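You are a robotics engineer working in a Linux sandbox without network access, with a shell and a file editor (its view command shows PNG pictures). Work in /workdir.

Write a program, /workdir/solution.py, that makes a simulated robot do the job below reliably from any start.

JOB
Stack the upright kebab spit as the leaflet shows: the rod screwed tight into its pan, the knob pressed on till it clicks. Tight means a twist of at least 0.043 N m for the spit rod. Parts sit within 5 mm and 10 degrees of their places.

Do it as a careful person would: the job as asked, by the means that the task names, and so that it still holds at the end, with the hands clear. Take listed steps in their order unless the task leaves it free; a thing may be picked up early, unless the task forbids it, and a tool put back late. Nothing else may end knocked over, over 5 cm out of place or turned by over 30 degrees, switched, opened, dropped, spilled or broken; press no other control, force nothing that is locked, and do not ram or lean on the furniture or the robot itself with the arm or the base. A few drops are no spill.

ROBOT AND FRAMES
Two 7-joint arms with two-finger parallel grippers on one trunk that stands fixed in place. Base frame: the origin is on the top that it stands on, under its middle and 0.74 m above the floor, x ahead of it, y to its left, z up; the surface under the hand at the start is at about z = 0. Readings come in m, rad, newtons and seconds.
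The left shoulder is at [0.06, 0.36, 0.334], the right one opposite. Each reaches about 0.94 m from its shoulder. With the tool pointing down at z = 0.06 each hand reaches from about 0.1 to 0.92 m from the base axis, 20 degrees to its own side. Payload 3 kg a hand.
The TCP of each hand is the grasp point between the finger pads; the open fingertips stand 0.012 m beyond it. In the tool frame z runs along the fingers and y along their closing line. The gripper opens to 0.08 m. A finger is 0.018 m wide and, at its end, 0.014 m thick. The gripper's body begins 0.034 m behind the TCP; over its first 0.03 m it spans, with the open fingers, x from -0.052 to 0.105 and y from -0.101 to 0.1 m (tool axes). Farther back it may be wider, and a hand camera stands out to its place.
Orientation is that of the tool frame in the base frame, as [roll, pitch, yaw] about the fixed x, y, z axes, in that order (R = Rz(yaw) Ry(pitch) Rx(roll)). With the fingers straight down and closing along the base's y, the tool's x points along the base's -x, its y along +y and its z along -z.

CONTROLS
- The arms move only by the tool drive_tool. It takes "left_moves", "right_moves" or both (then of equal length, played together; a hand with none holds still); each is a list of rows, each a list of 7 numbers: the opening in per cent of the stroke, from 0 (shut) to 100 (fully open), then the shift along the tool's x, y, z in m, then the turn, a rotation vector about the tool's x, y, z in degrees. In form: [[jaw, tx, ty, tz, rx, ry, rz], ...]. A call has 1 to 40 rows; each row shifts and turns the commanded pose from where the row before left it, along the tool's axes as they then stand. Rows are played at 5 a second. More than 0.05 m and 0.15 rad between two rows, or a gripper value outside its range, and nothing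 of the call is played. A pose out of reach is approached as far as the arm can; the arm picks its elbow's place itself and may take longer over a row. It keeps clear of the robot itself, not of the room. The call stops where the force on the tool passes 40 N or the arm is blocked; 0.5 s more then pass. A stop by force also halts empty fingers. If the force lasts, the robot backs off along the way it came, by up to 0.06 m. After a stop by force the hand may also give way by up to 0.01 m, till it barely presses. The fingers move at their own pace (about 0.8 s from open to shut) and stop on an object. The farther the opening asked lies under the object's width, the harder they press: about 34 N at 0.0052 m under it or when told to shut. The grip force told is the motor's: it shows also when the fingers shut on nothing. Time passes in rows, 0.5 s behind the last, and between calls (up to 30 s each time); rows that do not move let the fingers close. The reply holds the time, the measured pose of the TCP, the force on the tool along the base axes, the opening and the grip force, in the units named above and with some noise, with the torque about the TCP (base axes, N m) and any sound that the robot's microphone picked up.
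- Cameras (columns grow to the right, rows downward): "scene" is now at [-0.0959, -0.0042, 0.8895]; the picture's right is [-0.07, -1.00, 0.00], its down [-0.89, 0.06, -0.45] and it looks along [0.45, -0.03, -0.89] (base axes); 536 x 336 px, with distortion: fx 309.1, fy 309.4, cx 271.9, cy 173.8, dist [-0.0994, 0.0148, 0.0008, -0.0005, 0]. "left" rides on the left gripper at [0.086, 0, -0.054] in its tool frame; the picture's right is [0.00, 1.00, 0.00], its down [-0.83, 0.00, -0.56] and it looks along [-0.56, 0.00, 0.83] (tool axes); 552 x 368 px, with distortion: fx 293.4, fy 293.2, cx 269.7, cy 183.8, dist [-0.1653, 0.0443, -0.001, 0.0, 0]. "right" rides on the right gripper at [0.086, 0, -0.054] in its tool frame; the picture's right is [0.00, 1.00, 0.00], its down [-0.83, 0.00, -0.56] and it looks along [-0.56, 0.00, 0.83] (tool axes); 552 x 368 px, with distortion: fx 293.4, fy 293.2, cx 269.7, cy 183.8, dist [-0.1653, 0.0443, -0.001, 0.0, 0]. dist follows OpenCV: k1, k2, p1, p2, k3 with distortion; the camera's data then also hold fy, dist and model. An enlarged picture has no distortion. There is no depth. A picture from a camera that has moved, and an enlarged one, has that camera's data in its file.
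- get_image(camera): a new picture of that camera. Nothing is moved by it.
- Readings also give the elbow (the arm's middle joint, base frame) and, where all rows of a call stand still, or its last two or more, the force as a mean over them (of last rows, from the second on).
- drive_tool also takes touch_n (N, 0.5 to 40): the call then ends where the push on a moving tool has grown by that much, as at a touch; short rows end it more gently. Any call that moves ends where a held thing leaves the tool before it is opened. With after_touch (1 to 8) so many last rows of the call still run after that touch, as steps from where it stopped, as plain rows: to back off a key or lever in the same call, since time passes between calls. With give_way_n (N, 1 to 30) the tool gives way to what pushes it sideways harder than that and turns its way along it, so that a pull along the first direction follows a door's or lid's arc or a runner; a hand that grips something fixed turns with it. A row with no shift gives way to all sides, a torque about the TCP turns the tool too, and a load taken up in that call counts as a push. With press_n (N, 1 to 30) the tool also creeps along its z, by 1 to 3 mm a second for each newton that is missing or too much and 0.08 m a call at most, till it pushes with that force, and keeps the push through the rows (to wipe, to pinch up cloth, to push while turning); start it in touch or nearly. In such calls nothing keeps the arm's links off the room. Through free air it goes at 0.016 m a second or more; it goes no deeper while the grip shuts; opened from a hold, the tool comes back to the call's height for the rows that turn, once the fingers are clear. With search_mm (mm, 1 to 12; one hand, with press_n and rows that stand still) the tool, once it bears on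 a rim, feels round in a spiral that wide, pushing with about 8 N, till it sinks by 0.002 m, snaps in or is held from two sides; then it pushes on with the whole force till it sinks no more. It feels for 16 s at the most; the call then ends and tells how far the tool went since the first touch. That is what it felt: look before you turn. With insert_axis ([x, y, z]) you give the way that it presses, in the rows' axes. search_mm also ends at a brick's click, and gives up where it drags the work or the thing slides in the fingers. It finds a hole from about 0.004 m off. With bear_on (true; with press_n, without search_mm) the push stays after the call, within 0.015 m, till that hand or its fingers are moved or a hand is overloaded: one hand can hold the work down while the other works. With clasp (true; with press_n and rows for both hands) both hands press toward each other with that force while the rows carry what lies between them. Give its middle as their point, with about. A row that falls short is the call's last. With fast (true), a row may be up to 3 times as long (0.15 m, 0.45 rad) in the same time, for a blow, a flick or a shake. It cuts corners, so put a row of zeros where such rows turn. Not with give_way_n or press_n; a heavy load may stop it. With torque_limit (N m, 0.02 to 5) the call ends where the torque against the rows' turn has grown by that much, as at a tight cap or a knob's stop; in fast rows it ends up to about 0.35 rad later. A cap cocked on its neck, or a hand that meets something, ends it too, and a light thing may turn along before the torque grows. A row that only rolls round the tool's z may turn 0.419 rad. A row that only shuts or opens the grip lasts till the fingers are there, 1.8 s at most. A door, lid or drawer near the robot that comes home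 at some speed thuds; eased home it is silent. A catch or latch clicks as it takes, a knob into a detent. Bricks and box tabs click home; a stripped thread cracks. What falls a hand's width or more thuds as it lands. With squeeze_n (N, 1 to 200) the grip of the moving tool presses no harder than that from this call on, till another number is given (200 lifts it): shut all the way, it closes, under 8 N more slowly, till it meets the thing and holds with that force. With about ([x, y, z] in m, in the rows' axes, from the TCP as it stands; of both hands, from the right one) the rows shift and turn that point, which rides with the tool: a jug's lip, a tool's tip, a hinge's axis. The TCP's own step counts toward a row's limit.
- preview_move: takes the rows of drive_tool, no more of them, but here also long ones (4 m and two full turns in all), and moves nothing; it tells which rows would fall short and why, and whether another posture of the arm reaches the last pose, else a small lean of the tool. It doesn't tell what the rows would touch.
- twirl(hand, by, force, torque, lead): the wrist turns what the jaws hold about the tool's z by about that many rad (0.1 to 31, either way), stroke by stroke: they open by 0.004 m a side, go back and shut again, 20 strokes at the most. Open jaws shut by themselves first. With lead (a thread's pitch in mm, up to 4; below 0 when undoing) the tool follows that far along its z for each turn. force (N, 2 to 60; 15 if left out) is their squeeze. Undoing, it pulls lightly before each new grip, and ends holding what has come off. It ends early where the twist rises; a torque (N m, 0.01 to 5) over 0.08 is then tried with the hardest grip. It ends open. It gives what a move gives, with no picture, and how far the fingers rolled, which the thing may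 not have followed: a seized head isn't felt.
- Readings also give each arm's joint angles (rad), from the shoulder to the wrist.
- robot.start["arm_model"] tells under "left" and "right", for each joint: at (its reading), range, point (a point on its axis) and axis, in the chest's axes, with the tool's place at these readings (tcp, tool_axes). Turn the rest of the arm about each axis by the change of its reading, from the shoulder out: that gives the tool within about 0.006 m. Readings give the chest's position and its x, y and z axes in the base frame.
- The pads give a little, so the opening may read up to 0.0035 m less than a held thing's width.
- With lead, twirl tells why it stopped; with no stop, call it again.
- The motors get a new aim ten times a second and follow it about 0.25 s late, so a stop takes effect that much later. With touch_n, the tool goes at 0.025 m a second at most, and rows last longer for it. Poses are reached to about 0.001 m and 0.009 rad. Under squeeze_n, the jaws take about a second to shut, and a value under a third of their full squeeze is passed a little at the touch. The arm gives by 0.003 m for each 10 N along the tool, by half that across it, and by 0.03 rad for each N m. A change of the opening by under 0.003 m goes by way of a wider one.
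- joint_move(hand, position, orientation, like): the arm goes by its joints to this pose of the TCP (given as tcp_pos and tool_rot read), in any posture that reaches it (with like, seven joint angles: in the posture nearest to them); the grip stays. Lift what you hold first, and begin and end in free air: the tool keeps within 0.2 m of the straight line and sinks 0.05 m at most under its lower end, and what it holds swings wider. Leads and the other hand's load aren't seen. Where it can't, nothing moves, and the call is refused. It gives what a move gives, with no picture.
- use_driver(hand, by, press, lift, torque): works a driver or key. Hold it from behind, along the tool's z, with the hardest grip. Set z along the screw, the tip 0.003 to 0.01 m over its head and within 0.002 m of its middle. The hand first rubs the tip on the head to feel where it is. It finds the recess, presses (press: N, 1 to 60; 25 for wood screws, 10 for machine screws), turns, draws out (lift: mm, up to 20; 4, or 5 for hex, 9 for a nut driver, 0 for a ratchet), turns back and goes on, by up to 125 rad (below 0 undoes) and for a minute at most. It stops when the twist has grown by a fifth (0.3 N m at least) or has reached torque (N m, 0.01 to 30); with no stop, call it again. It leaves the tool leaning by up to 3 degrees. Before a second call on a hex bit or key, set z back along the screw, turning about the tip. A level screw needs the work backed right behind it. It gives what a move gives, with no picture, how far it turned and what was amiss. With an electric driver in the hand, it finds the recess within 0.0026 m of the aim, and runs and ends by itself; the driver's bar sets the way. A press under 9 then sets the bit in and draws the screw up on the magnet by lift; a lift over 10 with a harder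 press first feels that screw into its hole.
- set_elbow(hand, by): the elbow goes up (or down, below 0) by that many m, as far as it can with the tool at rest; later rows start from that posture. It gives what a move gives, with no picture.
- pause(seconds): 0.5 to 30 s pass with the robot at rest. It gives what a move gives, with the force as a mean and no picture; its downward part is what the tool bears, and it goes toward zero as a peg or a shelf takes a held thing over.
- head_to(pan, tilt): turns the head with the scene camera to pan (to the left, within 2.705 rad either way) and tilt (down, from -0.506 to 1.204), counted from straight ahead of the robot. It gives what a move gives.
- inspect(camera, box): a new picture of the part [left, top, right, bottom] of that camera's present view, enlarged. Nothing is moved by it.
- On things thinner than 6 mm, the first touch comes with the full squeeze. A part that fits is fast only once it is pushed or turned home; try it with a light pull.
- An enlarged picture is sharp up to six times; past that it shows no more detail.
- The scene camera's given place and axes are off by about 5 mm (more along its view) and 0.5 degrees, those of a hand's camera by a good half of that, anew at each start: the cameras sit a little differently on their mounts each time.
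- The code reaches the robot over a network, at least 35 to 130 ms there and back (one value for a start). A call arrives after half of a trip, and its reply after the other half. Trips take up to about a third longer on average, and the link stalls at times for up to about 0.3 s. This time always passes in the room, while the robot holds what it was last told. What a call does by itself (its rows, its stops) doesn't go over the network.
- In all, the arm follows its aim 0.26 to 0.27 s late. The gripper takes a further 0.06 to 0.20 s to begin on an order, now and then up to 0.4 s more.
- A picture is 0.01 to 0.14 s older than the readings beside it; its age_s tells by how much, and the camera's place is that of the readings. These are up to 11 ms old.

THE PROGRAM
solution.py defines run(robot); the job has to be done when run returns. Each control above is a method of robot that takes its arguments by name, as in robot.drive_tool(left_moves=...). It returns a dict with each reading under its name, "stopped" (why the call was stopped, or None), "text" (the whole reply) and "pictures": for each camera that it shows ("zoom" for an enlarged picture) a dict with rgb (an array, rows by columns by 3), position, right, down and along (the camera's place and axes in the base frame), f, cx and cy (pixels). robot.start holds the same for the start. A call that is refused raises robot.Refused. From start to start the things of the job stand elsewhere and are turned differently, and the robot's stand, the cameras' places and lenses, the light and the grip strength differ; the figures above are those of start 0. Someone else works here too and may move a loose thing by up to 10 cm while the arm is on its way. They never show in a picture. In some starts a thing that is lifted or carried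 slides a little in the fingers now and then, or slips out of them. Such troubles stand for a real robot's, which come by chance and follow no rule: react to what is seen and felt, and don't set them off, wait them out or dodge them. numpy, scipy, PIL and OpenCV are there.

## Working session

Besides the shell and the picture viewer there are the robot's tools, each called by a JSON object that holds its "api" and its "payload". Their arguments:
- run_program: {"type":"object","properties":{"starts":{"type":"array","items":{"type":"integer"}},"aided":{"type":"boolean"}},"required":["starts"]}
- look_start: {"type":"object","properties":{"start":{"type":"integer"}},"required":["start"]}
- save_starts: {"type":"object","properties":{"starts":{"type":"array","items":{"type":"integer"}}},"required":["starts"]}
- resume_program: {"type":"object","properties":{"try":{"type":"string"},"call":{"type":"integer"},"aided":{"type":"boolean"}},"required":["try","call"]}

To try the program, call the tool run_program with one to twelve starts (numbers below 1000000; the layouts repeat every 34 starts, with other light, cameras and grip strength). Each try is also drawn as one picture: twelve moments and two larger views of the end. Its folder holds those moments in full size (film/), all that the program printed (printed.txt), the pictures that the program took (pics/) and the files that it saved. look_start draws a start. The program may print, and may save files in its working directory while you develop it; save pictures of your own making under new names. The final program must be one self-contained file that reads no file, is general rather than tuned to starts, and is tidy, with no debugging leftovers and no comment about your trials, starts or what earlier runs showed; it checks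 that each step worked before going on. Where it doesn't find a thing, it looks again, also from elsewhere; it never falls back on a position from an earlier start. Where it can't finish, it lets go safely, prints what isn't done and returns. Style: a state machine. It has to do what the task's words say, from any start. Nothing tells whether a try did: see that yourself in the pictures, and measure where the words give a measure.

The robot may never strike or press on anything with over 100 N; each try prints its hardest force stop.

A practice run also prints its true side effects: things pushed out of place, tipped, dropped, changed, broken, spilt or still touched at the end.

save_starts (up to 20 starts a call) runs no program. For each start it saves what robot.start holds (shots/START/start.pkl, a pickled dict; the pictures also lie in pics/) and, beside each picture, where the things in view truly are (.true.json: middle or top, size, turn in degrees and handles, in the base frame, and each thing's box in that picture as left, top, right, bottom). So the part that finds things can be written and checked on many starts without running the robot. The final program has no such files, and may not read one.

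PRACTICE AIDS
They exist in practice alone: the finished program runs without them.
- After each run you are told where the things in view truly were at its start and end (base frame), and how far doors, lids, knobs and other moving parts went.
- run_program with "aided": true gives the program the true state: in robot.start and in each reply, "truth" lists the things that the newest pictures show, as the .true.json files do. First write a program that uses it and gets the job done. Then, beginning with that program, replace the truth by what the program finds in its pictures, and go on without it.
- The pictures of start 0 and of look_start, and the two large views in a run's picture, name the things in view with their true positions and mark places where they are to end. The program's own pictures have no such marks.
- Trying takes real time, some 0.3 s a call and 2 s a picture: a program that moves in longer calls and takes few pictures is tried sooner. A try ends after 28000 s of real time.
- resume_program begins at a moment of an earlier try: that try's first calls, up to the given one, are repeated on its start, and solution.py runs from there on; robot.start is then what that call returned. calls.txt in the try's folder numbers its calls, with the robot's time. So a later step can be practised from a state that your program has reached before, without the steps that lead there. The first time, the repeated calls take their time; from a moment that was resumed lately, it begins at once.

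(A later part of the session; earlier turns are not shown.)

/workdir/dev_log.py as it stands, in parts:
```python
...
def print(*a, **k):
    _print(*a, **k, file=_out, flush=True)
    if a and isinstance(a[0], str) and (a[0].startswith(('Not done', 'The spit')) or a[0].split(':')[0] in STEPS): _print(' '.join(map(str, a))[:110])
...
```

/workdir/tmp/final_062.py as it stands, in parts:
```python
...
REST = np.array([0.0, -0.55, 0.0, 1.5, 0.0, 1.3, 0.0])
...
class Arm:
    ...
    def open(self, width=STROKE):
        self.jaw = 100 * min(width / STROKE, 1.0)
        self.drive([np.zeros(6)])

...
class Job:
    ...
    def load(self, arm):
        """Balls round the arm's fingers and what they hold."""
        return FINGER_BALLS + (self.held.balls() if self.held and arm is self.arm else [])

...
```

{"api": "run_program", "payload": {"starts": [2024,2025,2026,2027,2028,2029,2030,2031,2032,2033]}}

```text
start 2024: the program ran to its end; ended at 676 s after 350 calls; force stops 0; side effects: none; picture: runs/065_start2024/film.png
truly, at the start (base frame, m): spit drip pan middle [0.3, 0.002, 0.01], turned -92.0 degrees; onion slice middle [0.323, -0.172, 0.014], turned -34.0 degrees; kefta patty middle [0.379, 0.181, 0.017], turned 128.0 degrees; tomato slice middle [0.093, -0.112, 0.006], turned -35.0 degrees; kefta patty middle [0.483, 0.332, 0.009], turned -109.0 degrees; zucchini slice middle [0.247, -0.324, 0.015], turned -89.0 degrees; kefta patty middle [0.134, 0.211, 0.009], turned 164.0 degrees; lemon slice middle [0.524, -0.303, 0.006], turned -106.0 degrees; spit rod middle [0.361, 0.317, 0.075], turned -83.0 degrees; spit knob middle [0.17, -0.044, 0.015], turned 58.0 degrees; leaflet middle [0.619, -0.04, 0.133], turned -90.0 degrees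; rod holder middle [0.361, 0.317, 0.02], turned -83.0 degrees; meat board middle [0.364, 0.177, 0.004], turned -91.0 degrees
truly, at the end (base frame, m): spit drip pan middle [0.298, 0.001, 0.01], turned -92.0 degrees; onion slice middle [0.298, 0.002, 0.027], turned -56.0 degrees; kefta patty middle [0.298, 0.002, 0.073], turned 98.0 degrees; tomato slice middle [0.299, 0.001, 0.058], turned 15.0 degrees; kefta patty middle [0.298, 0.002, 0.104], turned -170.0 degrees; zucchini slice middle [0.298, 0.001, 0.088], turned -49.0 degrees; kefta patty middle [0.297, 0.002, 0.043], turned 172.0 degrees; lemon slice middle [0.298, 0.002, 0.119], turned -66.0 degrees; spit rod middle [0.298, 0.001, 0.078], turned -133.0 degrees; spit knob middle [0.298, 0.001, 0.145], turned 38.0 degrees; window sash middle [0.217, 0.653, 0.775], turned to 0.0 degrees (shut 0.0, open 80.0); second left window handle middle [0.779, -0.465, 0.637], turned to 0.0 degrees (shut 0.0, open 90.0); second left window sash middle [0.853, -0.211, 0.775], turned to 0.0 degrees (shut 0.0, open 80.0)
truly, parts that move: window sash turns from 0 (shut) to 80 (open) degrees: 0 at the start, 0 to 0 on the way, 0 at the end; second left window sash turns from 0 (shut) to 80 (open) degrees: 0 at the start, 0 to 0 on the way, 0 at the end; second left window handle turns from 0 (shut) to 90 (open) degrees: 0 at the start, 0 to 0 on the way, 0 at the end
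The spit is stacked.

start 2025: the program ran to its end; ended at 642 s after 321 calls; force stops 0; side effects: none; picture: runs/065_start2025/film.png
truly, at the start (base frame, m): spit drip pan middle [0.357, -0.024, 0.01], turned -91.0 degrees; onion slice middle [0.312, -0.301, 0.015], turned -67.0 degrees; kefta patty middle [0.557, 0.286, 0.009], turned 21.0 degrees; tomato slice middle [0.26, -0.196, 0.014], turned 33.0 degrees; kefta patty middle [0.231, 0.128, 0.017], turned -174.0 degrees; zucchini slice middle [0.541, -0.358, 0.007], turned -166.0 degrees; kefta patty middle [0.178, 0.22, 0.014], turned -160.0 degrees; lemon slice middle [0.449, -0.189, 0.011], turned -156.0 degrees; spit rod middle [0.3, 0.309, 0.075], turned -74.0 degrees; spit knob middle [0.496, -0.295, 0.015], turned -85.0 degrees; leaflet middle [0.625, -0.063, 0.133], turned -89.0 degrees; meat board middle [0.328, 0.171, 0.004], turned -82.0 degrees; rod holder middle [0.3, 0.309, 0.02], turned -74.0 degrees; vegetable board middle [0.322, -0.251, 0.004], turned -101.0 degrees
truly, at the end (base frame, m): spit drip pan middle [0.357, -0.024, 0.01], turned -91.0 degrees; onion slice middle [0.357, -0.024, 0.027], turned -58.0 degrees; kefta patty middle [0.358, -0.025, 0.073], turned -18.0 degrees; tomato slice middle [0.357, -0.025, 0.058], turned 31.0 degrees; kefta patty middle [0.357, -0.025, 0.043], turned 155.0 degrees; zucchini slice middle [0.357, -0.024, 0.088], turned -117.0 degrees; kefta patty middle [0.356, -0.024, 0.104], turned -154.0 degrees; lemon slice middle [0.357, -0.023, 0.119], turned -129.0 degrees; spit rod middle [0.357, -0.024, 0.078], turned -64.0 degrees; spit knob middle [0.357, -0.024, 0.145], turned -56.0 degrees; window sash middle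 [0.217, 0.653, 0.775], turned to 0.0 degrees (shut 0.0, open 80.0); second left window handle middle [0.779, -0.465, 0.637], turned to 0.0 degrees (shut 0.0, open 90.0); second left window sash middle [0.853, -0.211, 0.775], turned to 0.0 degrees (shut 0.0, open 80.0)
truly, parts that move: window sash turns from 0 (shut) to 80 (open) degrees: 0 at the start, 0 to 0 on the way, 0 at the end; second left window sash turns from 0 (shut) to 80 (open) degrees: 0 at the start, 0 to 0 on the way, 0 at the end; second left window handle turns from 0 (shut) to 90 (open) degrees: 0 at the start, 0 to 0 on the way, 0 at the end
The spit is stacked.

start 2026: the program ran to its end; ended at 743 s after 374 calls; force stops 0; side effects: none; picture: runs/065_start2026/film.png
truly, at the start (base frame, m): spit drip pan middle [0.216, -0.041, 0.01], turned -88.0 degrees; onion slice middle [0.287, -0.398, 0.011], turned -6.0 degrees; kefta patty middle [0.434, 0.03, 0.009], turned -90.0 degrees; tomato slice middle [0.213, -0.186, 0.013], turned -8.0 degrees; kefta patty middle [0.359, 0.189, 0.017], turned -44.0 degrees; zucchini slice middle [0.483, -0.326, 0.007], turned 109.0 degrees; kefta patty middle [0.178, 0.205, 0.014], turned -83.0 degrees; lemon slice middle [0.306, -0.296, 0.014], turned 41.0 degrees; spit rod middle [0.316, 0.313, 0.075], turned -110.0 degrees; spit knob middle [0.405, -0.133, 0.015], turned 16.0 degrees; leaflet middle [0.597, -0.036, 0.133], turned -86.0 degrees; rod holder middle [0.316, 0.313, 0.02], turned -110.0 degrees; meat board middle [0.327, 0.189, 0.004], turned -94.0 degrees
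truly, at the end (base frame, m): spit drip pan middle [0.215, -0.041, 0.01], turned -88.0 degrees; onion slice middle [0.215, -0.041, 0.027], turned -36.0 degrees; kefta patty middle [0.215, -0.04, 0.104], turned -80.0 degrees; tomato slice middle [0.215, -0.041, 0.058], turned 22.0 degrees; kefta patty middle [0.214, -0.042, 0.043], turned -73.0 degrees; zucchini slice middle [0.215, -0.041, 0.088], turned 150.0 degrees; kefta patty middle [0.215, -0.041, 0.073], turned -14.0 degrees; lemon slice middle [0.215, -0.042, 0.119], turned 46.0 degrees; spit knob middle [0.215, -0.041, 0.145], turned -10.0 degrees; window sash middle [0.217, 0.653, 0.775], turned to 0.0 degrees (shut 0.0, open 80.0); second left window handle middle [0.779, -0.464, 0.637], turned to 0.0 degrees (shut 0.0, open 90.0); second left window sash middle [0.853, -0.211, 0.775], turned to 0.0 degrees (shut 0.0, open 80.0)
truly, parts that move: window sash turns from 0 (shut) to 80 (open) degrees: 0 at the start, 0 to 0 on the way, 0 at the end; second left window sash turns from 0 (shut) to 80 (open) degrees: 0 at the start, 0 to 0 on the way, 0 at the end; second left window handle turns from 0 (shut) to 90 (open) degrees: 0 at the start, 0 to 0 on the way, 0 at the end
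onion: it is not where it seemed to be
The spit is stacked.

start 2027: the program ran to its end; ended at 752 s after 472 calls; force stops 0; side effects: none; picture: runs/065_start2027/film.png
truly, at the start (base frame, m): spit drip pan middle [0.2, -0.013, 0.01], turned -51.0 degrees; onion slice middle [0.197, -0.388, 0.011], turned 136.0 degrees; kefta patty middle [0.489, 0.312, 0.009], turned -27.0 degrees; tomato slice middle [0.232, -0.303, 0.014], turned -101.0 degrees; kefta patty middle [0.111, 0.204, 0.009], turned -165.0 degrees; zucchini slice middle [0.409, -0.094, 0.007], turned 18.0 degrees; kefta patty middle [0.418, 0.044, 0.009], turned -92.0 degrees; lemon slice middle [0.214, -0.188, 0.014], turned 44.0 degrees; spit rod middle [0.268, 0.286, 0.075], turned -89.0 degrees; spit knob middle [0.428, -0.283, 0.015], turned -12.0 degrees; leaflet middle [0.574, -0.036, 0.133], turned -91.0 degrees; rod holder middle [0.268, 0.286, 0.02], turned -89.0 degrees; meat board middle [0.32, 0.18, 0.004], turned -90.0 degrees
truly, at the end (base frame, m): spit drip pan middle [0.2, -0.013, 0.01], turned -51.0 degrees; onion slice middle [0.197, -0.388, 0.011], turned 136.0 degrees; kefta patty middle [0.489, 0.312, 0.009], turned -27.0 degrees; tomato slice middle [0.232, -0.303, 0.014], turned -101.0 degrees; kefta patty middle [0.111, 0.204, 0.009], turned -165.0 degrees; zucchini slice middle [0.392, -0.096, 0.007], turned 22.0 degrees; kefta patty middle [0.418, 0.044, 0.009], turned -92.0 degrees; lemon slice middle [0.214, -0.188, 0.014], turned 44.0 degrees; spit rod middle [0.419, -0.096, 0.004], turned -173.0 degrees; spit knob middle [0.428, -0.283, 0.015], turned -12.0 degrees; second left window handle middle [0.729, -0.465, 0.637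], turned to 0.0 degrees (shut 0.0, open 90.0); second left window sash middle [0.803, -0.211, 0.775], turned to 0.0 degrees (shut 0.0, open 80.0); window sash middle [0.167, 0.653, 0.775], turned to 0.0 degrees (shut 0.0, open 80.0)
truly, parts that move: second left window sash turns from 0 (shut) to 80 (open) degrees: 0 at the start, 0 to 0 on the way, 0 at the end; window sash turns from 0 (shut) to 80 (open) degrees: 0 at the start, 0 to 0 on the way, 0 at the end; second left window handle turns from 0 (shut) to 90 (open) degrees: 0 at the start, 0 to 0 on the way, 0 at the end
rod: it does not show in the fingers as it should
rod: stopped (right hand): the held thing left the tool; the commanded pose is now the measured one
rod: it is not on the spit
rod: neither hand can take it
rod: the fingers did not close on it
rod: it is not where it seemed to be
rod: neither hand can take it
rod: the fingers did not close on it
rod: neither hand can take it
rod: the fingers did not close on it
rod: neither hand can take it
rod: the fingers did not close on it
rod: it is not where it seemed to be
rod: the fingers did not close on it
rod: neither hand can take it
rod: the fingers did not close on it
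rod: neither hand can take it
Not done: rod, onion, patty, tomato, patty, zucchini, patty, lemon, knob

start 2028: the program ran to its end; ended at 709 s after 355 calls; force stops 0; side effects: none; picture: runs/065_start2028/film.png
truly, at the start (base frame, m): spit drip pan middle [0.367, -0.064, 0.01], turned -89.0 degrees; onion slice middle [0.543, -0.341, 0.007], turned -150.0 degrees; kefta patty middle [0.429, 0.322, 0.009], turned -28.0 degrees; tomato slice middle [0.074, -0.146, 0.006], turned -159.0 degrees; kefta patty middle [0.183, -0.037, 0.009], turned 54.0 degrees; zucchini slice middle [0.397, -0.357, 0.015], turned -57.0 degrees; kefta patty middle [0.236, 0.081, 0.009], turned -25.0 degrees; lemon slice middle [0.305, -0.217, 0.014], turned 14.0 degrees; spit rod middle [0.326, 0.34, 0.075], turned -69.0 degrees; spit knob middle [0.499, -0.013, 0.015], turned 91.0 degrees; leaflet middle [0.627, -0.046, 0.133], turned -90.0 degrees; rod holder middle [0.326, 0.339, 0.02], turned -69.0 degrees; meat board middle [0.37, 0.18, 0.004], turned -90.0 degrees
truly, at the end (base frame, m): spit drip pan middle [0.361, 0.003, 0.01], turned -89.0 degrees; onion slice middle [0.36, 0.003, 0.027], turned -70.0 degrees; kefta patty middle [0.361, 0.002, 0.043], turned 32.0 degrees; tomato slice middle [0.36, 0.002, 0.058], turned -78.0 degrees; kefta patty middle [0.36, 0.002, 0.073], turned 64.0 degrees; zucchini slice middle [0.361, 0.002, 0.088], turned -37.0 degrees; kefta patty middle [0.36, 0.002, 0.104], turned 75.0 degrees; lemon slice middle [0.36, 0.002, 0.119], turned 24.0 degrees; spit rod middle [0.361, 0.003, 0.078], turned 173.0 degrees; spit knob middle [0.361, 0.003, 0.145], turned 72.0 degrees; window sash middle [0.217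, 0.653, 0.775], turned to 0.0 degrees (shut 0.0, open 80.0); second left window handle middle [0.779, -0.465, 0.637], turned to 0.0 degrees (shut 0.0, open 90.0); second left window sash middle [0.853, -0.211, 0.775], turned to 0.0 degrees (shut 0.0, open 80.0)
truly, parts that move: window sash turns from 0 (shut) to 80 (open) degrees: 0 at the start, 0 to 0 on the way, 0 at the end; second left window sash turns from 0 (shut) to 80 (open) degrees: 0 at the start, 0 to 0 on the way, 0 at the end; second left window handle turns from 0 (shut) to 90 (open) degrees: 0 at the start, 0 to 0 on the way, 0 at the end
rod: the pictures of the pan do not agree
The spit is stacked.

start 2029: the program ran to its end; ended at 671 s after 324 calls; force stops 0; side effects: none; picture: runs/065_start2029/film.png
truly, at the start (base frame, m): spit drip pan middle [0.358, -0.059, 0.01], turned -92.0 degrees; onion slice middle [0.508, -0.309, 0.007], turned 95.0 degrees; kefta patty middle [0.3, 0.358, 0.009], turned 43.0 degrees; tomato slice middle [0.241, -0.313, 0.013], turned 45.0 degrees; kefta patty middle [0.211, 0.048, 0.009], turned 154.0 degrees; zucchini slice middle [0.179, -0.08, 0.007], turned -113.0 degrees; kefta patty middle [0.237, 0.205, 0.017], turned -96.0 degrees; lemon slice middle [0.253, -0.403, 0.006], turned 153.0 degrees; spit rod middle [0.473, 0.304, 0.075], turned -80.0 degrees; spit knob middle [0.387, 0.074, 0.015], turned -51.0 degrees; leaflet middle [0.618, -0.026, 0.133], turned -90.0 degrees; rod holder middle [0.473, 0.304, 0.02], turned -80.0 degrees; meat board middle [0.325, 0.181, 0.004], turned -83.0 degrees; vegetable board middle [0.34, -0.27, 0.004], turned -90.0 degrees
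truly, at the end (base frame, m): spit drip pan middle [0.357, -0.059, 0.01], turned -92.0 degrees; onion slice middle [0.357, -0.059, 0.027], turned 135.0 degrees; kefta patty middle [0.357, -0.058, 0.073], turned -28.0 degrees; tomato slice middle [0.356, -0.058, 0.058], turned 32.0 degrees; kefta patty middle [0.356, -0.059, 0.104], turned 164.0 degrees; zucchini slice middle [0.356, -0.059, 0.088], turned -93.0 degrees; kefta patty middle [0.356, -0.058, 0.043], turned -106.0 degrees; lemon slice middle [0.357, -0.058, 0.119], turned -168.0 degrees; spit rod middle [0.357, -0.059, 0.078], turned -107.0 degrees; spit knob middle [0.357, -0.059, 0.145], turned -61.0 degrees; window sash middle [0.217, 0.653, 0.775], turned to 0.0 degrees (shut 0.0, open 80.0); second left window handle middle [0.779, -0.465, 0.637], turned to 0.0 degrees (shut 0.0, open 90.0); second left window sash middle [0.853, -0.211, 0.775], turned to 0.0 degrees (shut 0.0, open 80.0)
truly, parts that move: window sash turns from 0 (shut) to 80 (open) degrees: 0 at the start, 0 to 0 on the way, 0 at the end; second left window sash turns from 0 (shut) to 80 (open) degrees: 0 at the start, 0 to 0 on the way, 0 at the end; second left window handle turns from 0 (shut) to 90 (open) degrees: 0 at the start, 0 to 0 on the way, 0 at the end
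The spit is stacked.

start 2030: the program ran to its end; ended at 680 s after 326 calls; force stops 0; side effects: none; picture: runs/065_start2030/film.png
truly, at the start (base frame, m): spit drip pan middle [0.283, 0.041, 0.01], turned -93.0 degrees; onion slice middle [0.468, -0.336, 0.007], turned -9.0 degrees; kefta patty middle [0.424, 0.423, 0.009], turned 15.0 degrees; tomato slice middle [0.126, -0.064, 0.006], turned -169.0 degrees; kefta patty middle [0.253, 0.268, 0.017], turned -169.0 degrees; zucchini slice middle [0.309, -0.355, 0.007], turned -58.0 degrees; kefta patty middle [0.542, 0.286, 0.009], turned 161.0 degrees; lemon slice middle [0.108, -0.237, 0.006], turned 125.0 degrees; spit rod middle [0.313, 0.348, 0.075], turned -94.0 degrees; spit knob middle [0.438, -0.201, 0.015], turned -4.0 degrees; leaflet middle [0.569, 0.01, 0.133], turned -90.0 degrees; rod holder middle [0.313, 0.348, 0.02], turned -94.0 degrees; meat board middle [0.285, 0.224, 0.004], turned -98.0 degrees
truly, at the end (base frame, m): spit drip pan middle [0.282, 0.041, 0.01], turned -93.0 degrees; onion slice middle [0.282, 0.04, 0.027], turned 63.0 degrees; kefta patty middle [0.282, 0.041, 0.104], turned 5.0 degrees; tomato slice middle [0.283, 0.041, 0.058], turned -140.0 degrees; kefta patty middle [0.282, 0.041, 0.043], turned -148.0 degrees; zucchini slice middle [0.283, 0.04, 0.088], turned -48.0 degrees; kefta patty middle [0.283, 0.041, 0.073], turned 51.0 degrees; lemon slice middle [0.282, 0.041, 0.119], turned 45.0 degrees; spit rod middle [0.282, 0.041, 0.078], turned -111.0 degrees; spit knob middle [0.282, 0.041, 0.145], turned 6.0 degrees; second left window handle middle [0.729, -0.414, 0.637], turned to 0.0 degrees (shut 0.0, open 90.0);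 second left window sash middle [0.803, -0.161, 0.775], turned to 0.0 degrees (shut 0.0, open 80.0)
truly, parts that move: second left window sash turns from 0 (shut) to 80 (open) degrees: 0 at the start, 0 to 0 on the way, 0 at the end; second left window handle turns from 0 (shut) to 90 (open) degrees: 0 at the start, 0 to 0 on the way, 0 at the end
The spit is stacked.

start 2031: the program ran to its end; ended at 722 s after 355 calls; force stops 0; side effects: none; picture: runs/065_start2031/film.png
truly, at the start (base frame, m): spit drip pan middle [0.338, 0.022, 0.01], turned -90.0 degrees; onion slice middle [0.196, -0.317, 0.007], turned 85.0 degrees; kefta patty middle [0.505, 0.321, 0.009], turned 95.0 degrees; tomato slice middle [0.417, -0.335, 0.013], turned -175.0 degrees; kefta patty middle [0.279, 0.175, 0.017], turned -174.0 degrees; zucchini slice middle [0.154, 0.057, 0.007], turned 168.0 degrees; kefta patty middle [0.416, 0.179, 0.017], turned 14.0 degrees; lemon slice middle [0.354, -0.151, 0.014], turned 95.0 degrees; spit rod middle [0.31, 0.31, 0.075], turned -105.0 degrees; spit knob middle [0.523, -0.211, 0.015], turned 176.0 degrees; leaflet middle [0.62, 0.039, 0.133], turned -91.0 degrees; rod holder middle [0.31, 0.31, 0.02], turned -105.0 degrees; meat board middle [0.346, 0.195, 0.004], turned -88.0 degrees
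truly, at the end (base frame, m): spit drip pan middle [0.338, 0.021, 0.01], turned -90.0 degrees; onion slice middle [0.339, 0.021, 0.027], turned 75.0 degrees; kefta patty middle [0.338, 0.021, 0.104], turned 55.0 degrees; tomato slice middle [0.338, 0.021, 0.058], turned 128.0 degrees; kefta patty middle [0.34, 0.021, 0.073], turned -174.0 degrees; zucchini slice middle [0.338, 0.022, 0.088], turned 100.0 degrees; kefta patty middle [0.339, 0.021, 0.043], turned -8.0 degrees; lemon slice middle [0.338, 0.02, 0.119], turned 85.0 degrees; spit rod middle [0.338, 0.021, 0.078], turned -122.0 degrees; spit knob middle [0.338, 0.021, 0.145], turned 176.0 degrees; second left window handle middle [0.779, -0.414, 0.637], turned to 0.0 degrees (shut 0.0, open 90.0); window sash middle [0.217, 0.703, 0.775], turned to 0.0 degrees (shut 0.0, open 80.0)
truly, parts that move: window sash turns from 0 (shut) to 80 (open) degrees: 0 at the start, 0 to 0 on the way, 0 at the end; second left window sash turns from 0 (shut) to 80 (open) degrees: 0 at the start, 0 to 0 on the way, 0 at the end; second left window handle turns from 0 (shut) to 90 (open) degrees: 0 at the start, 0 to 0 on the way, 0 at the end
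rod: it is not where it seemed to be
The spit is stacked.

start 2032: the program ran to its end; ended at 638 s after 310 calls; force stops 0; side effects: none; picture: runs/065_start2032/film.png
truly, at the start (base frame, m): spit drip pan middle [0.201, 0.013, 0.01], turned 88.0 degrees; onion slice middle [0.184, -0.216, 0.007], turned 168.0 degrees; kefta patty middle [0.172, 0.244, 0.009], turned 4.0 degrees; tomato slice middle [0.421, -0.339, 0.014], turned -132.0 degrees; kefta patty middle [0.311, 0.188, 0.017], turned 80.0 degrees; zucchini slice middle [0.328, -0.31, 0.015], turned -59.0 degrees; kefta patty middle [0.341, -0.075, 0.009], turned -172.0 degrees; lemon slice middle [0.377, 0.024, 0.006], turned 52.0 degrees; spit rod middle [0.43, 0.298, 0.075], turned -76.0 degrees; spit knob middle [0.483, -0.183, 0.015], turned 80.0 degrees; leaflet middle [0.619, -0.04, 0.133], turned -90.0 degrees; rod holder middle [0.43, 0.298, 0.02], turned -76.0 degrees; meat board middle [0.37, 0.18, 0.004], turned -90.0 degrees; vegetable board middle [0.342, -0.254, 0.004], turned -90.0 degrees
truly, at the end (base frame, m): spit drip pan middle [0.201, 0.013, 0.01], turned 88.0 degrees; onion slice middle [0.201, 0.013, 0.027], turned 178.0 degrees; kefta patty middle [0.201, 0.013, 0.104], turned 64.0 degrees; tomato slice middle [0.201, 0.013, 0.058], turned -133.0 degrees; kefta patty middle [0.2, 0.014, 0.073], turned 71.0 degrees; zucchini slice middle [0.2, 0.013, 0.088], turned -48.0 degrees; kefta patty middle [0.2, 0.013, 0.043], turned -162.0 degrees; lemon slice middle [0.2, 0.014, 0.119], turned 72.0 degrees; spit rod middle [0.201, 0.013, 0.078], turned -126.0 degrees; spit knob middle [0.201, 0.013, 0.145], turned 131.0 degrees; window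 sash middle [0.217, 0.653, 0.775], turned to 0.0 degrees (shut 0.0, open 80.0); second left window handle middle [0.779, -0.464, 0.637], turned to 0.0 degrees (shut 0.0, open 90.0); second left window sash middle [0.853, -0.211, 0.775], turned to 0.0 degrees (shut 0.0, open 80.0)
truly, parts that move: window sash turns from 0 (shut) to 80 (open) degrees: 0 at the start, 0 to 0 on the way, 0 at the end; second left window sash turns from 0 (shut) to 80 (open) degrees: 0 at the start, 0 to 0 on the way, 0 at the end; second left window handle turns from 0 (shut) to 90 (open) degrees: 0 at the start, 0 to 0 on the way, 0 at the end
The spit is stacked.

start 2033: the program ran to its end; ended at 800 s after 409 calls; force stops 0; side effects: none; picture: runs/065_start2033/film.png
truly, at the start (base frame, m): spit drip pan middle [0.173, 0.169, 0.01], turned 136.0 degrees; onion slice middle [0.466, -0.176, 0.012], turned 29.0 degrees; tomato slice middle [0.157, -0.005, 0.006], turned 69.0 degrees; kefta patty middle [0.548, 0.458, 0.009], turned -91.0 degrees; zucchini slice middle [0.177, -0.148, 0.007], turned 174.0 degrees; kefta patty middle [0.396, 0.38, 0.017], turned -29.0 degrees; lemon slice middle [0.406, -0.008, 0.014], turned 56.0 degrees; spit rod middle [0.365, 0.511, 0.075], turned -92.0 degrees; spit knob middle [0.431, 0.063, 0.015], turned -16.0 degrees; rod holder middle [0.365, 0.511, 0.02], turned -92.0 degrees; leaflet middle [0.623, 0.147, 0.133], turned -91.0 degrees; meat board middle [0.37, 0.38, 0.004], turned -90.0 degrees; vegetable board middle [0.355, -0.105, 0.004], turned -90.0 degrees
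truly, at the end (base frame, m): spit drip pan middle [0.173, 0.169, 0.01], turned 136.0 degrees; onion slice middle [0.173, 0.168, 0.027], turned 130.0 degrees; kefta patty middle [0.173, 0.17, 0.104], turned 94.0 degrees; tomato slice middle [0.174, 0.169, 0.058], turned 69.0 degrees; kefta patty middle [0.174, 0.169, 0.073], turned 120.0 degrees; zucchini slice middle [0.172, 0.17, 0.088], turned -161.0 degrees; kefta patty middle [0.172, 0.169, 0.043], turned -9.0 degrees; lemon slice middle [0.172, 0.17, 0.119], turned 87.0 degrees; spit rod middle [0.173, 0.169, 0.078], turned -33.0 degrees; spit knob middle [0.173, 0.169, 0.145], turned 84.0 degrees; second left window handle middle [0.779, -0.265, 0.637], turned to 0.0 degrees (shut 0.0, open 90.0)
truly, parts that move: second left window sash turns from 0 (shut) to 80 (open) degrees: 0 at the start, 0 to 0 on the way, 0 at the end; second left window handle turns from 0 (shut) to 90 (open) degrees: 0 at the start, 0 to 0 on the way, 0 at the end
rod: joint_move was refused: it found no way there; nothing moved
The spit is stacked.
```

```bash
cd /workdir; cmp solution.py tmp/final_062.py && echo same
```

```text
same
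```

View /workdir/runs/065_start2027/film.png

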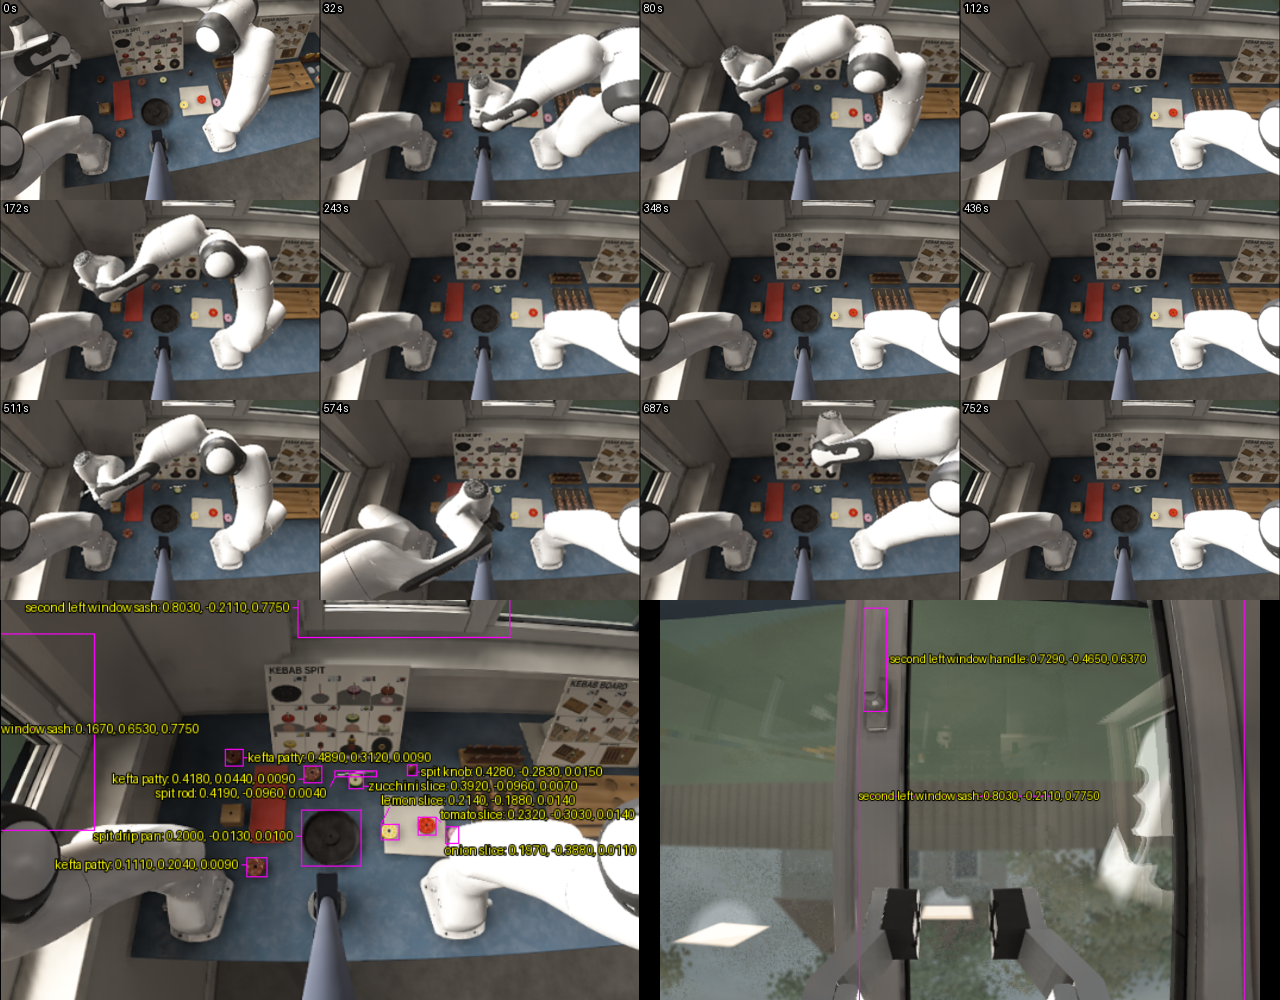

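```bash
cd /workdir; cat mont.py; ls runs/065_start2027/pics | grep png | head -50 | tr '\n' ' '; echo; sed -n 14,100p runs/065_start2027/calls.txt | awk '{printf "%s:%s:%s ", $1,$2,substr($4,1,5)}'; echo; sed -n 14,50p runs/065_start2028/calls.txt | awk '{printf "%s:%s:%s ", $1,$2,substr($4,1,5)}'
```

```text
import sys,cv2,numpy as np
def mont(files,cols,out,scale=1.0,labels=None):
    ims=[cv2.imread(f) if isinstance(f,str) else f for f in files]
    ims=[cv2.resize(i,None,fx=scale,fy=scale,interpolation=cv2.INTER_CUBIC if scale>1 else cv2.INTER_AREA) if scale!=1 else i.copy() for i in ims]
    h=max(i.shape[0] for i in ims);w=max(i.shape[1] for i in ims)
    rows=(len(ims)+cols-1)//cols
    M=np.zeros((rows*h,cols*w,3),np.uint8)
    for k,i in enumerate(ims):
        if labels: cv2.putText(i,str(labels[k]),(4,16),0,0.55,(0,255,255),2)
        M[k//cols*h:k//cols*h+i.shape[0],k%cols*w:k%cols*w+i.shape[1]]=i
    cv2.imwrite(out,M)
if __name__=='__main__':
    fs=sys.argv[4:]
    mont(fs,int(sys.argv[2]),sys.argv[1],float(sys.argv[3]),[f.split('/')[-1][:-4] for f in fs])
000_left.png 000_right.png 000_scene.png 008_scene.png 009_zoom.png 010_zoom.png 011_zoom.png 012_zoom.png 016_zoom.png 020_zoom.png 024_zoom.png 031_zoom.png 037_zoom.png 041_zoom.png 044_zoom.png 050_zoom.png 057_zoom.png 059_zoom.png 063_zoom.png 073_zoom.png 074_zoom.png 077_zoom.png 083_scene.png 084_zoom.png 085_zoom.png 086_zoom.png 087_zoom.png 091_zoom.png 092_zoom.png 097_scene.png 098_zoom.png 099_zoom.png 100_zoom.png 101_zoom.png 104_zoom.png 107_zoom.png 110_zoom.png 116_scene.png 117_zoom.png 118_zoom.png 119_zoom.png 120_zoom.png 123_zoom.png 128_zoom.png 133_zoom.png 143_scene.png 144_zoom.png 145_zoom.png 146_zoom.png 147_zoom.png 
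14:22.2:joint 15:24.6:joint 16:24.7:inspe 17:28.2:joint 18:31.6:joint 19:31.7:inspe 20:34.3:joint 21:37.0:joint 22:39.6:joint 23:42.1:joint 24:42.2:inspe 25:45.1:joint 26:47.1:joint 27:49.2:joint 28:51.4:joint 29:51.5:inspe 30:53.9:joint 31:56.1:joint 32:56.2:inspe 33:59.0:joint 34:59.2:inspe 35:61.6:joint 36:64.1:joint 37:66.5:joint 38:68.9:joint 39:69.0:inspe 40:72.5:joint 41:75.4:joint 42:77.2:joint 43:79.7:joint 44:79.8:inspe 45:83.5:joint 46:83.6:inspe 47:85.5:joint 48:87.1:drive 49:87.2:inspe 50:90.7:drive 51:93.1:drive 52:94.3:drive 53:96.4:drive 54:99.3:joint 55:102.1:joint 56:102.2:inspe 57:102.3:inspe 58:103.5:drive 59:104.7:drive 60:104.8:inspe 61:106.9:joint 62:107.9:drive 63:110.8:joint 64:111.9:head_ 65:112.0:get_i 66:112.1:inspe 67:112.2:inspe 68:112.3:inspe 69:112.5:inspe 70:117.5:joint 71:120.2:joint 72:120.3:inspe 73:120.5:inspe 74:123.3:joint 75:126.0:joint 76:127.1:head_ 77:127.2:get_i 78:127.3:inspe 79:127.4:inspe 80:127.5:inspe 81:127.6:inspe 82:130.7:joint 83:132.6:joint 84:132.7:inspe 85:136.2:joint 86:136.3:inspe 87:140.1:joint 88:143.2:joint 89:143.3:inspe 90:146.2:joint 91:148.0:joint 92:149.9:joint 93:151.1:head_ 94:151.1:get_i 95:151.2:inspe 96:151.4:inspe 97:151.4:inspe 98:151.6:inspe 99:155.8:joint 100:158.3:joint 
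14:19.2:joint 15:19.3:inspe 16:22.1:joint 17:22.1:inspe 18:25.1:joint 19:28.0:joint 20:28.1:inspe 21:31.2:joint 22:31.3:inspe 23:34.2:joint 24:36.3:joint 25:37.4:head_ 26:37.5:get_i 27:37.5:inspe 28:37.6:inspe 29:37.7:inspe 30:37.8:inspe 31:37.9:inspe 32:38.0:inspe 33:41.6:joint 34:43.3:joint 35:43.4:inspe 36:45.9:joint 37:45.9:inspe 38:48.8:joint 39:51.5:joint 40:51.6:inspe 41:54.1:joint 42:54.2:inspe 43:57.2:joint 44:60.0:joint 45:61.8:joint 46:63.6:joint 47:63.7:inspe 48:67.1:joint 49:70.4:joint 50:70.5:inspe 
```

```bash
cd /workdir && P=runs/065_start2027/pics; Q=runs/065_start2028/pics; ls $Q | grep png | head -22 | tr '\n' ' '; python3 mont.py tmp/m.png 3 0.8 $P/063_zoom.png $P/073_zoom.png $P/074_zoom.png $P/077_zoom.png $P/104_zoom.png $P/110_zoom.png
```

```text
000_left.png 000_right.png 000_scene.png 008_scene.png 009_zoom.png 010_zoom.png 011_zoom.png 012_zoom.png 013_zoom.png 014_zoom.png 018_zoom.png 020_zoom.png 024_zoom.png 027_zoom.png 032_scene.png 033_zoom.png 034_zoom.png 035_zoom.png 036_zoom.png 037_zoom.png 038_zoom.png 042_zoom.png 
```

View /workdir/tmp/m.png

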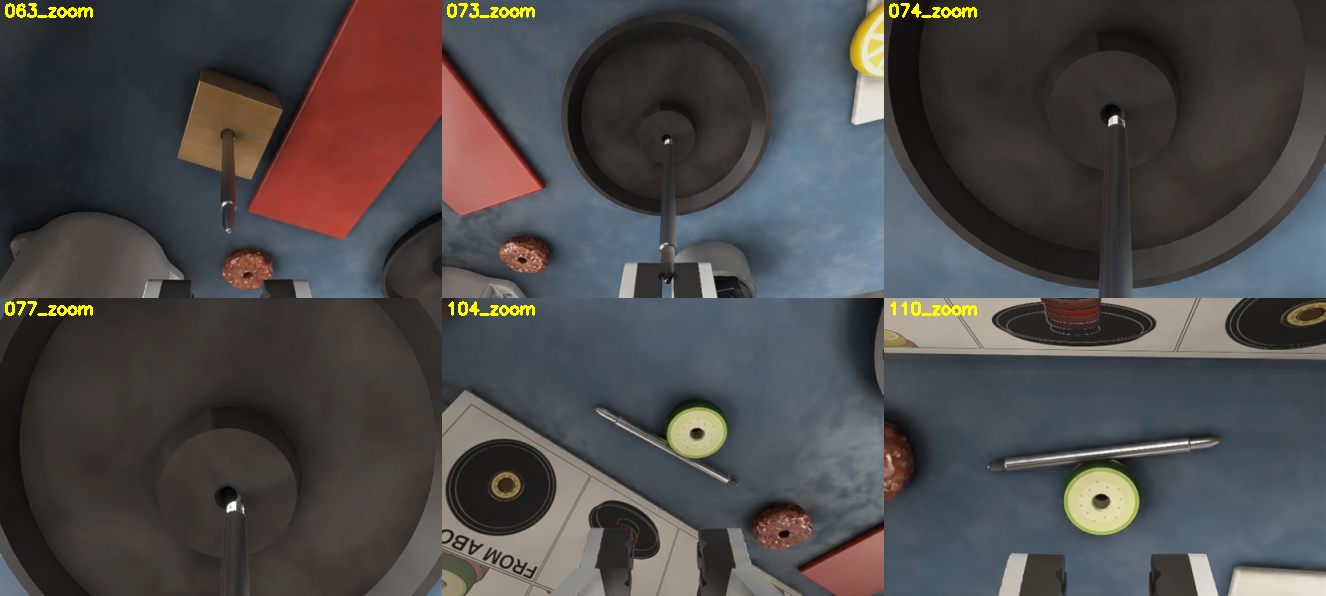

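```bash
cd /workdir && Q=runs/065_start2028/pics; python3 mont.py tmp/m.png 3 0.6 $Q/008_scene.png $Q/018_zoom.png $Q/020_zoom.png $Q/024_zoom.png $Q/027_zoom.png $Q/032_scene.png; for k in 018 020 024 027; do python3 -c "
import json; d=json.load(open('$Q/${k}_zoom.json')); print('$k',[round(v,3) for v in d['position']])"; done; cat > solution.py <<'E'
def run(robot):
    print([l for l in robot.start['text'].split('\n') if not l.startswith(('left','chest','head'))])
    print([l for l in robot.pause(seconds=1)['text'].split('\n') if l.startswith(('right_force','right_tcp','right_width'))])
E
```

```text
018 [0.455, -0.182, 0.235]
020 [0.427, -0.016, 0.144]
024 [0.271, -0.144, 0.194]
027 [0.298, 0.009, 0.169]
```

View /workdir/tmp/m.png

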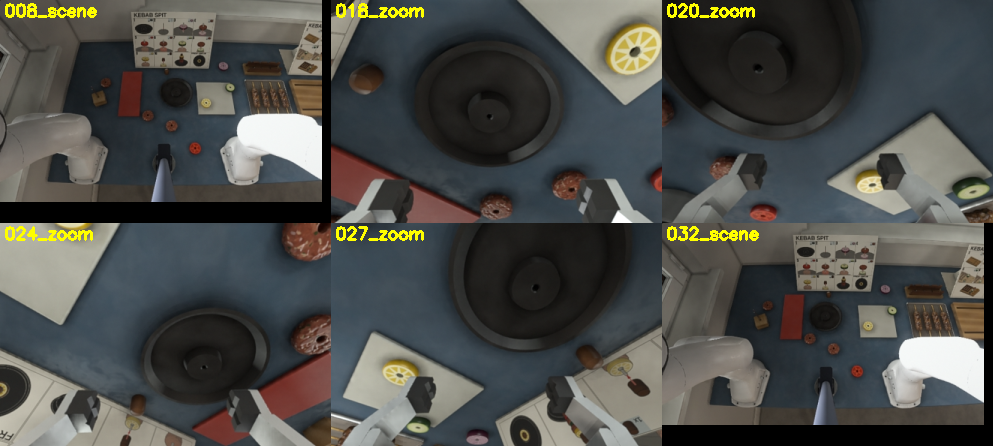

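{"api": "resume_program", "payload": {"try": "065_start2027", "call": 58}}

```text
start 2027: the program ran to its end; ended at 105 s after 1 calls; force stops 0; side effects: sp rod is still touched; picture: runs/066_start2027/film.png
truly, at the start (base frame, m): spit drip pan middle [0.2, -0.013, 0.01], turned -51.0 degrees; onion slice middle [0.197, -0.388, 0.011], turned 136.0 degrees; kefta patty middle [0.489, 0.312, 0.009], turned -27.0 degrees; tomato slice middle [0.232, -0.303, 0.014], turned -101.0 degrees; kefta patty middle [0.111, 0.204, 0.009], turned -165.0 degrees; zucchini slice middle [0.409, -0.094, 0.007], turned 18.0 degrees; kefta patty middle [0.418, 0.044, 0.009], turned -92.0 degrees; lemon slice middle [0.214, -0.188, 0.014], turned 44.0 degrees; spit rod middle [0.268, 0.286, 0.075], turned -89.0 degrees; spit knob middle [0.428, -0.283, 0.015], turned -12.0 degrees; leaflet middle [0.574, -0.036, 0.133], turned -91.0 degrees; rod holder middle [0.268, 0.286, 0.02], turned -89.0 degrees; meat board middle [0.32, 0.18, 0.004], turned -90.0 degrees
truly, at the end (base frame, m): spit drip pan middle [0.2, -0.013, 0.01], turned -51.0 degrees; onion slice middle [0.197, -0.388, 0.011], turned 136.0 degrees; kefta patty middle [0.489, 0.312, 0.009], turned -27.0 degrees; kefta patty middle [0.111, 0.204, 0.009], turned -165.0 degrees; kefta patty middle [0.418, 0.044, 0.009], turned -92.0 degrees; lemon slice middle [0.214, -0.188, 0.014], turned 44.0 degrees; spit rod middle [0.197, -0.014, 0.089], turned -125.0 degrees; spit knob middle [0.428, -0.283, 0.015], turned -12.0 degrees; meat board middle [0.32, 0.18, 0.004], turned -90.0 degrees; vegetable board middle [0.236, -0.272, 0.004], turned -95.0 degrees; rod holder middle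 [0.268, 0.286, 0.02], turned -89.0 degrees; leaflet middle [0.574, -0.036, 0.133], turned -91.0 degrees; window sash middle [0.167, 0.653, 0.775], turned to 0.0 degrees (shut 0.0, open 80.0)
truly, parts that move: second left window sash turns from 0 (shut) to 80 (open) degrees: 0 at the start, 0 to 0 on the way, 0 at the end; window sash turns from 0 (shut) to 80 (open) degrees: 0 at the start, 0 to 0 on the way, 0 at the end
['clock: 103.5', 'right_tcp_pos: [0.1982, -0.0133, 0.1646]', 'right_tool_rot: [-3.142, 0.017, -0.347]', 'right_force: [-0.8, 1.2, 0.4]', 'right_wrist_torque: [-0.01, 0.0, -0.02]', 'right_width: 0.0049', 'right_finger_force: 20.8', 'right_joint angles: [1.066, -0.199, 0.133, 2.805, 0.087, 0.538, -1.672]', 'right_elbow: [0.0568, -0.3374, 0.6625]', "right joints allow a turn about the tool's z of: [4.363, -2.094]", "stopped in row 1 (right hand): the force on the tool changed by as much as was asked; the commanded pose now lies on the row's line, as far along as the tool got"]
['right_tcp_pos: [0.1982, -0.0133, 0.1646]', 'right_force: [0.2, -0.6, 0.1]', 'right_width: 0.0049']
```

```bash
cd /workdir && cp tmp/final_062.py solution.py
for d in runs/0{24,27,33,38,44,45,50,61,62,64,65}_*; do f=$d/printed.txt; [ -f $f ] && grep -H -E "left the tool|slipped|does not show" $f | sed -E 's#runs/##; s#/printed.txt##; s/; the comm.*//' | cut -c1-110; done; ls -d runs/0{24,27,33,38,44,45,50,61,62,64,65}_* | wc -l; echo; grep -h "fit_held_rod d" runs/0{24,27,33,38,44,50,61}_*/log.txt | python3 -c "
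import sys,re
for l in sys.stdin:
    v=[float(x) for g in re.findall(r'\[([^\]]*)\]',l) for x in g.split()]
    if max(map(abs,v))>4: print(l.strip())"
```

```text
044_start140:rod: it slipped from the fingers
045_start25:rod: stopped (right hand): the held thing left the tool
050_start30:knob: stopped (left hand): the held thing left the tool
050_start58:rod: stopped in row 7 (right hand): the held thing left the tool
050_start58:knob: stopped in row 7 (left hand): the held thing left the tool
050_start61:rod: stopped (left hand): the held thing left the tool
061_start1082:onion: stopped (left hand): the held thing left the tool
061_start131:rod: stopped in row 7 (right hand): the held thing left the tool
065_start2027:rod: it does not show in the fingers as it should
065_start2027:rod: stopped (right hand): the held thing left the tool
118

fit_held_rod d=[-3.8 -6.7  0.7] err [ 2.  -0.2 -0.4] tilt 3
```

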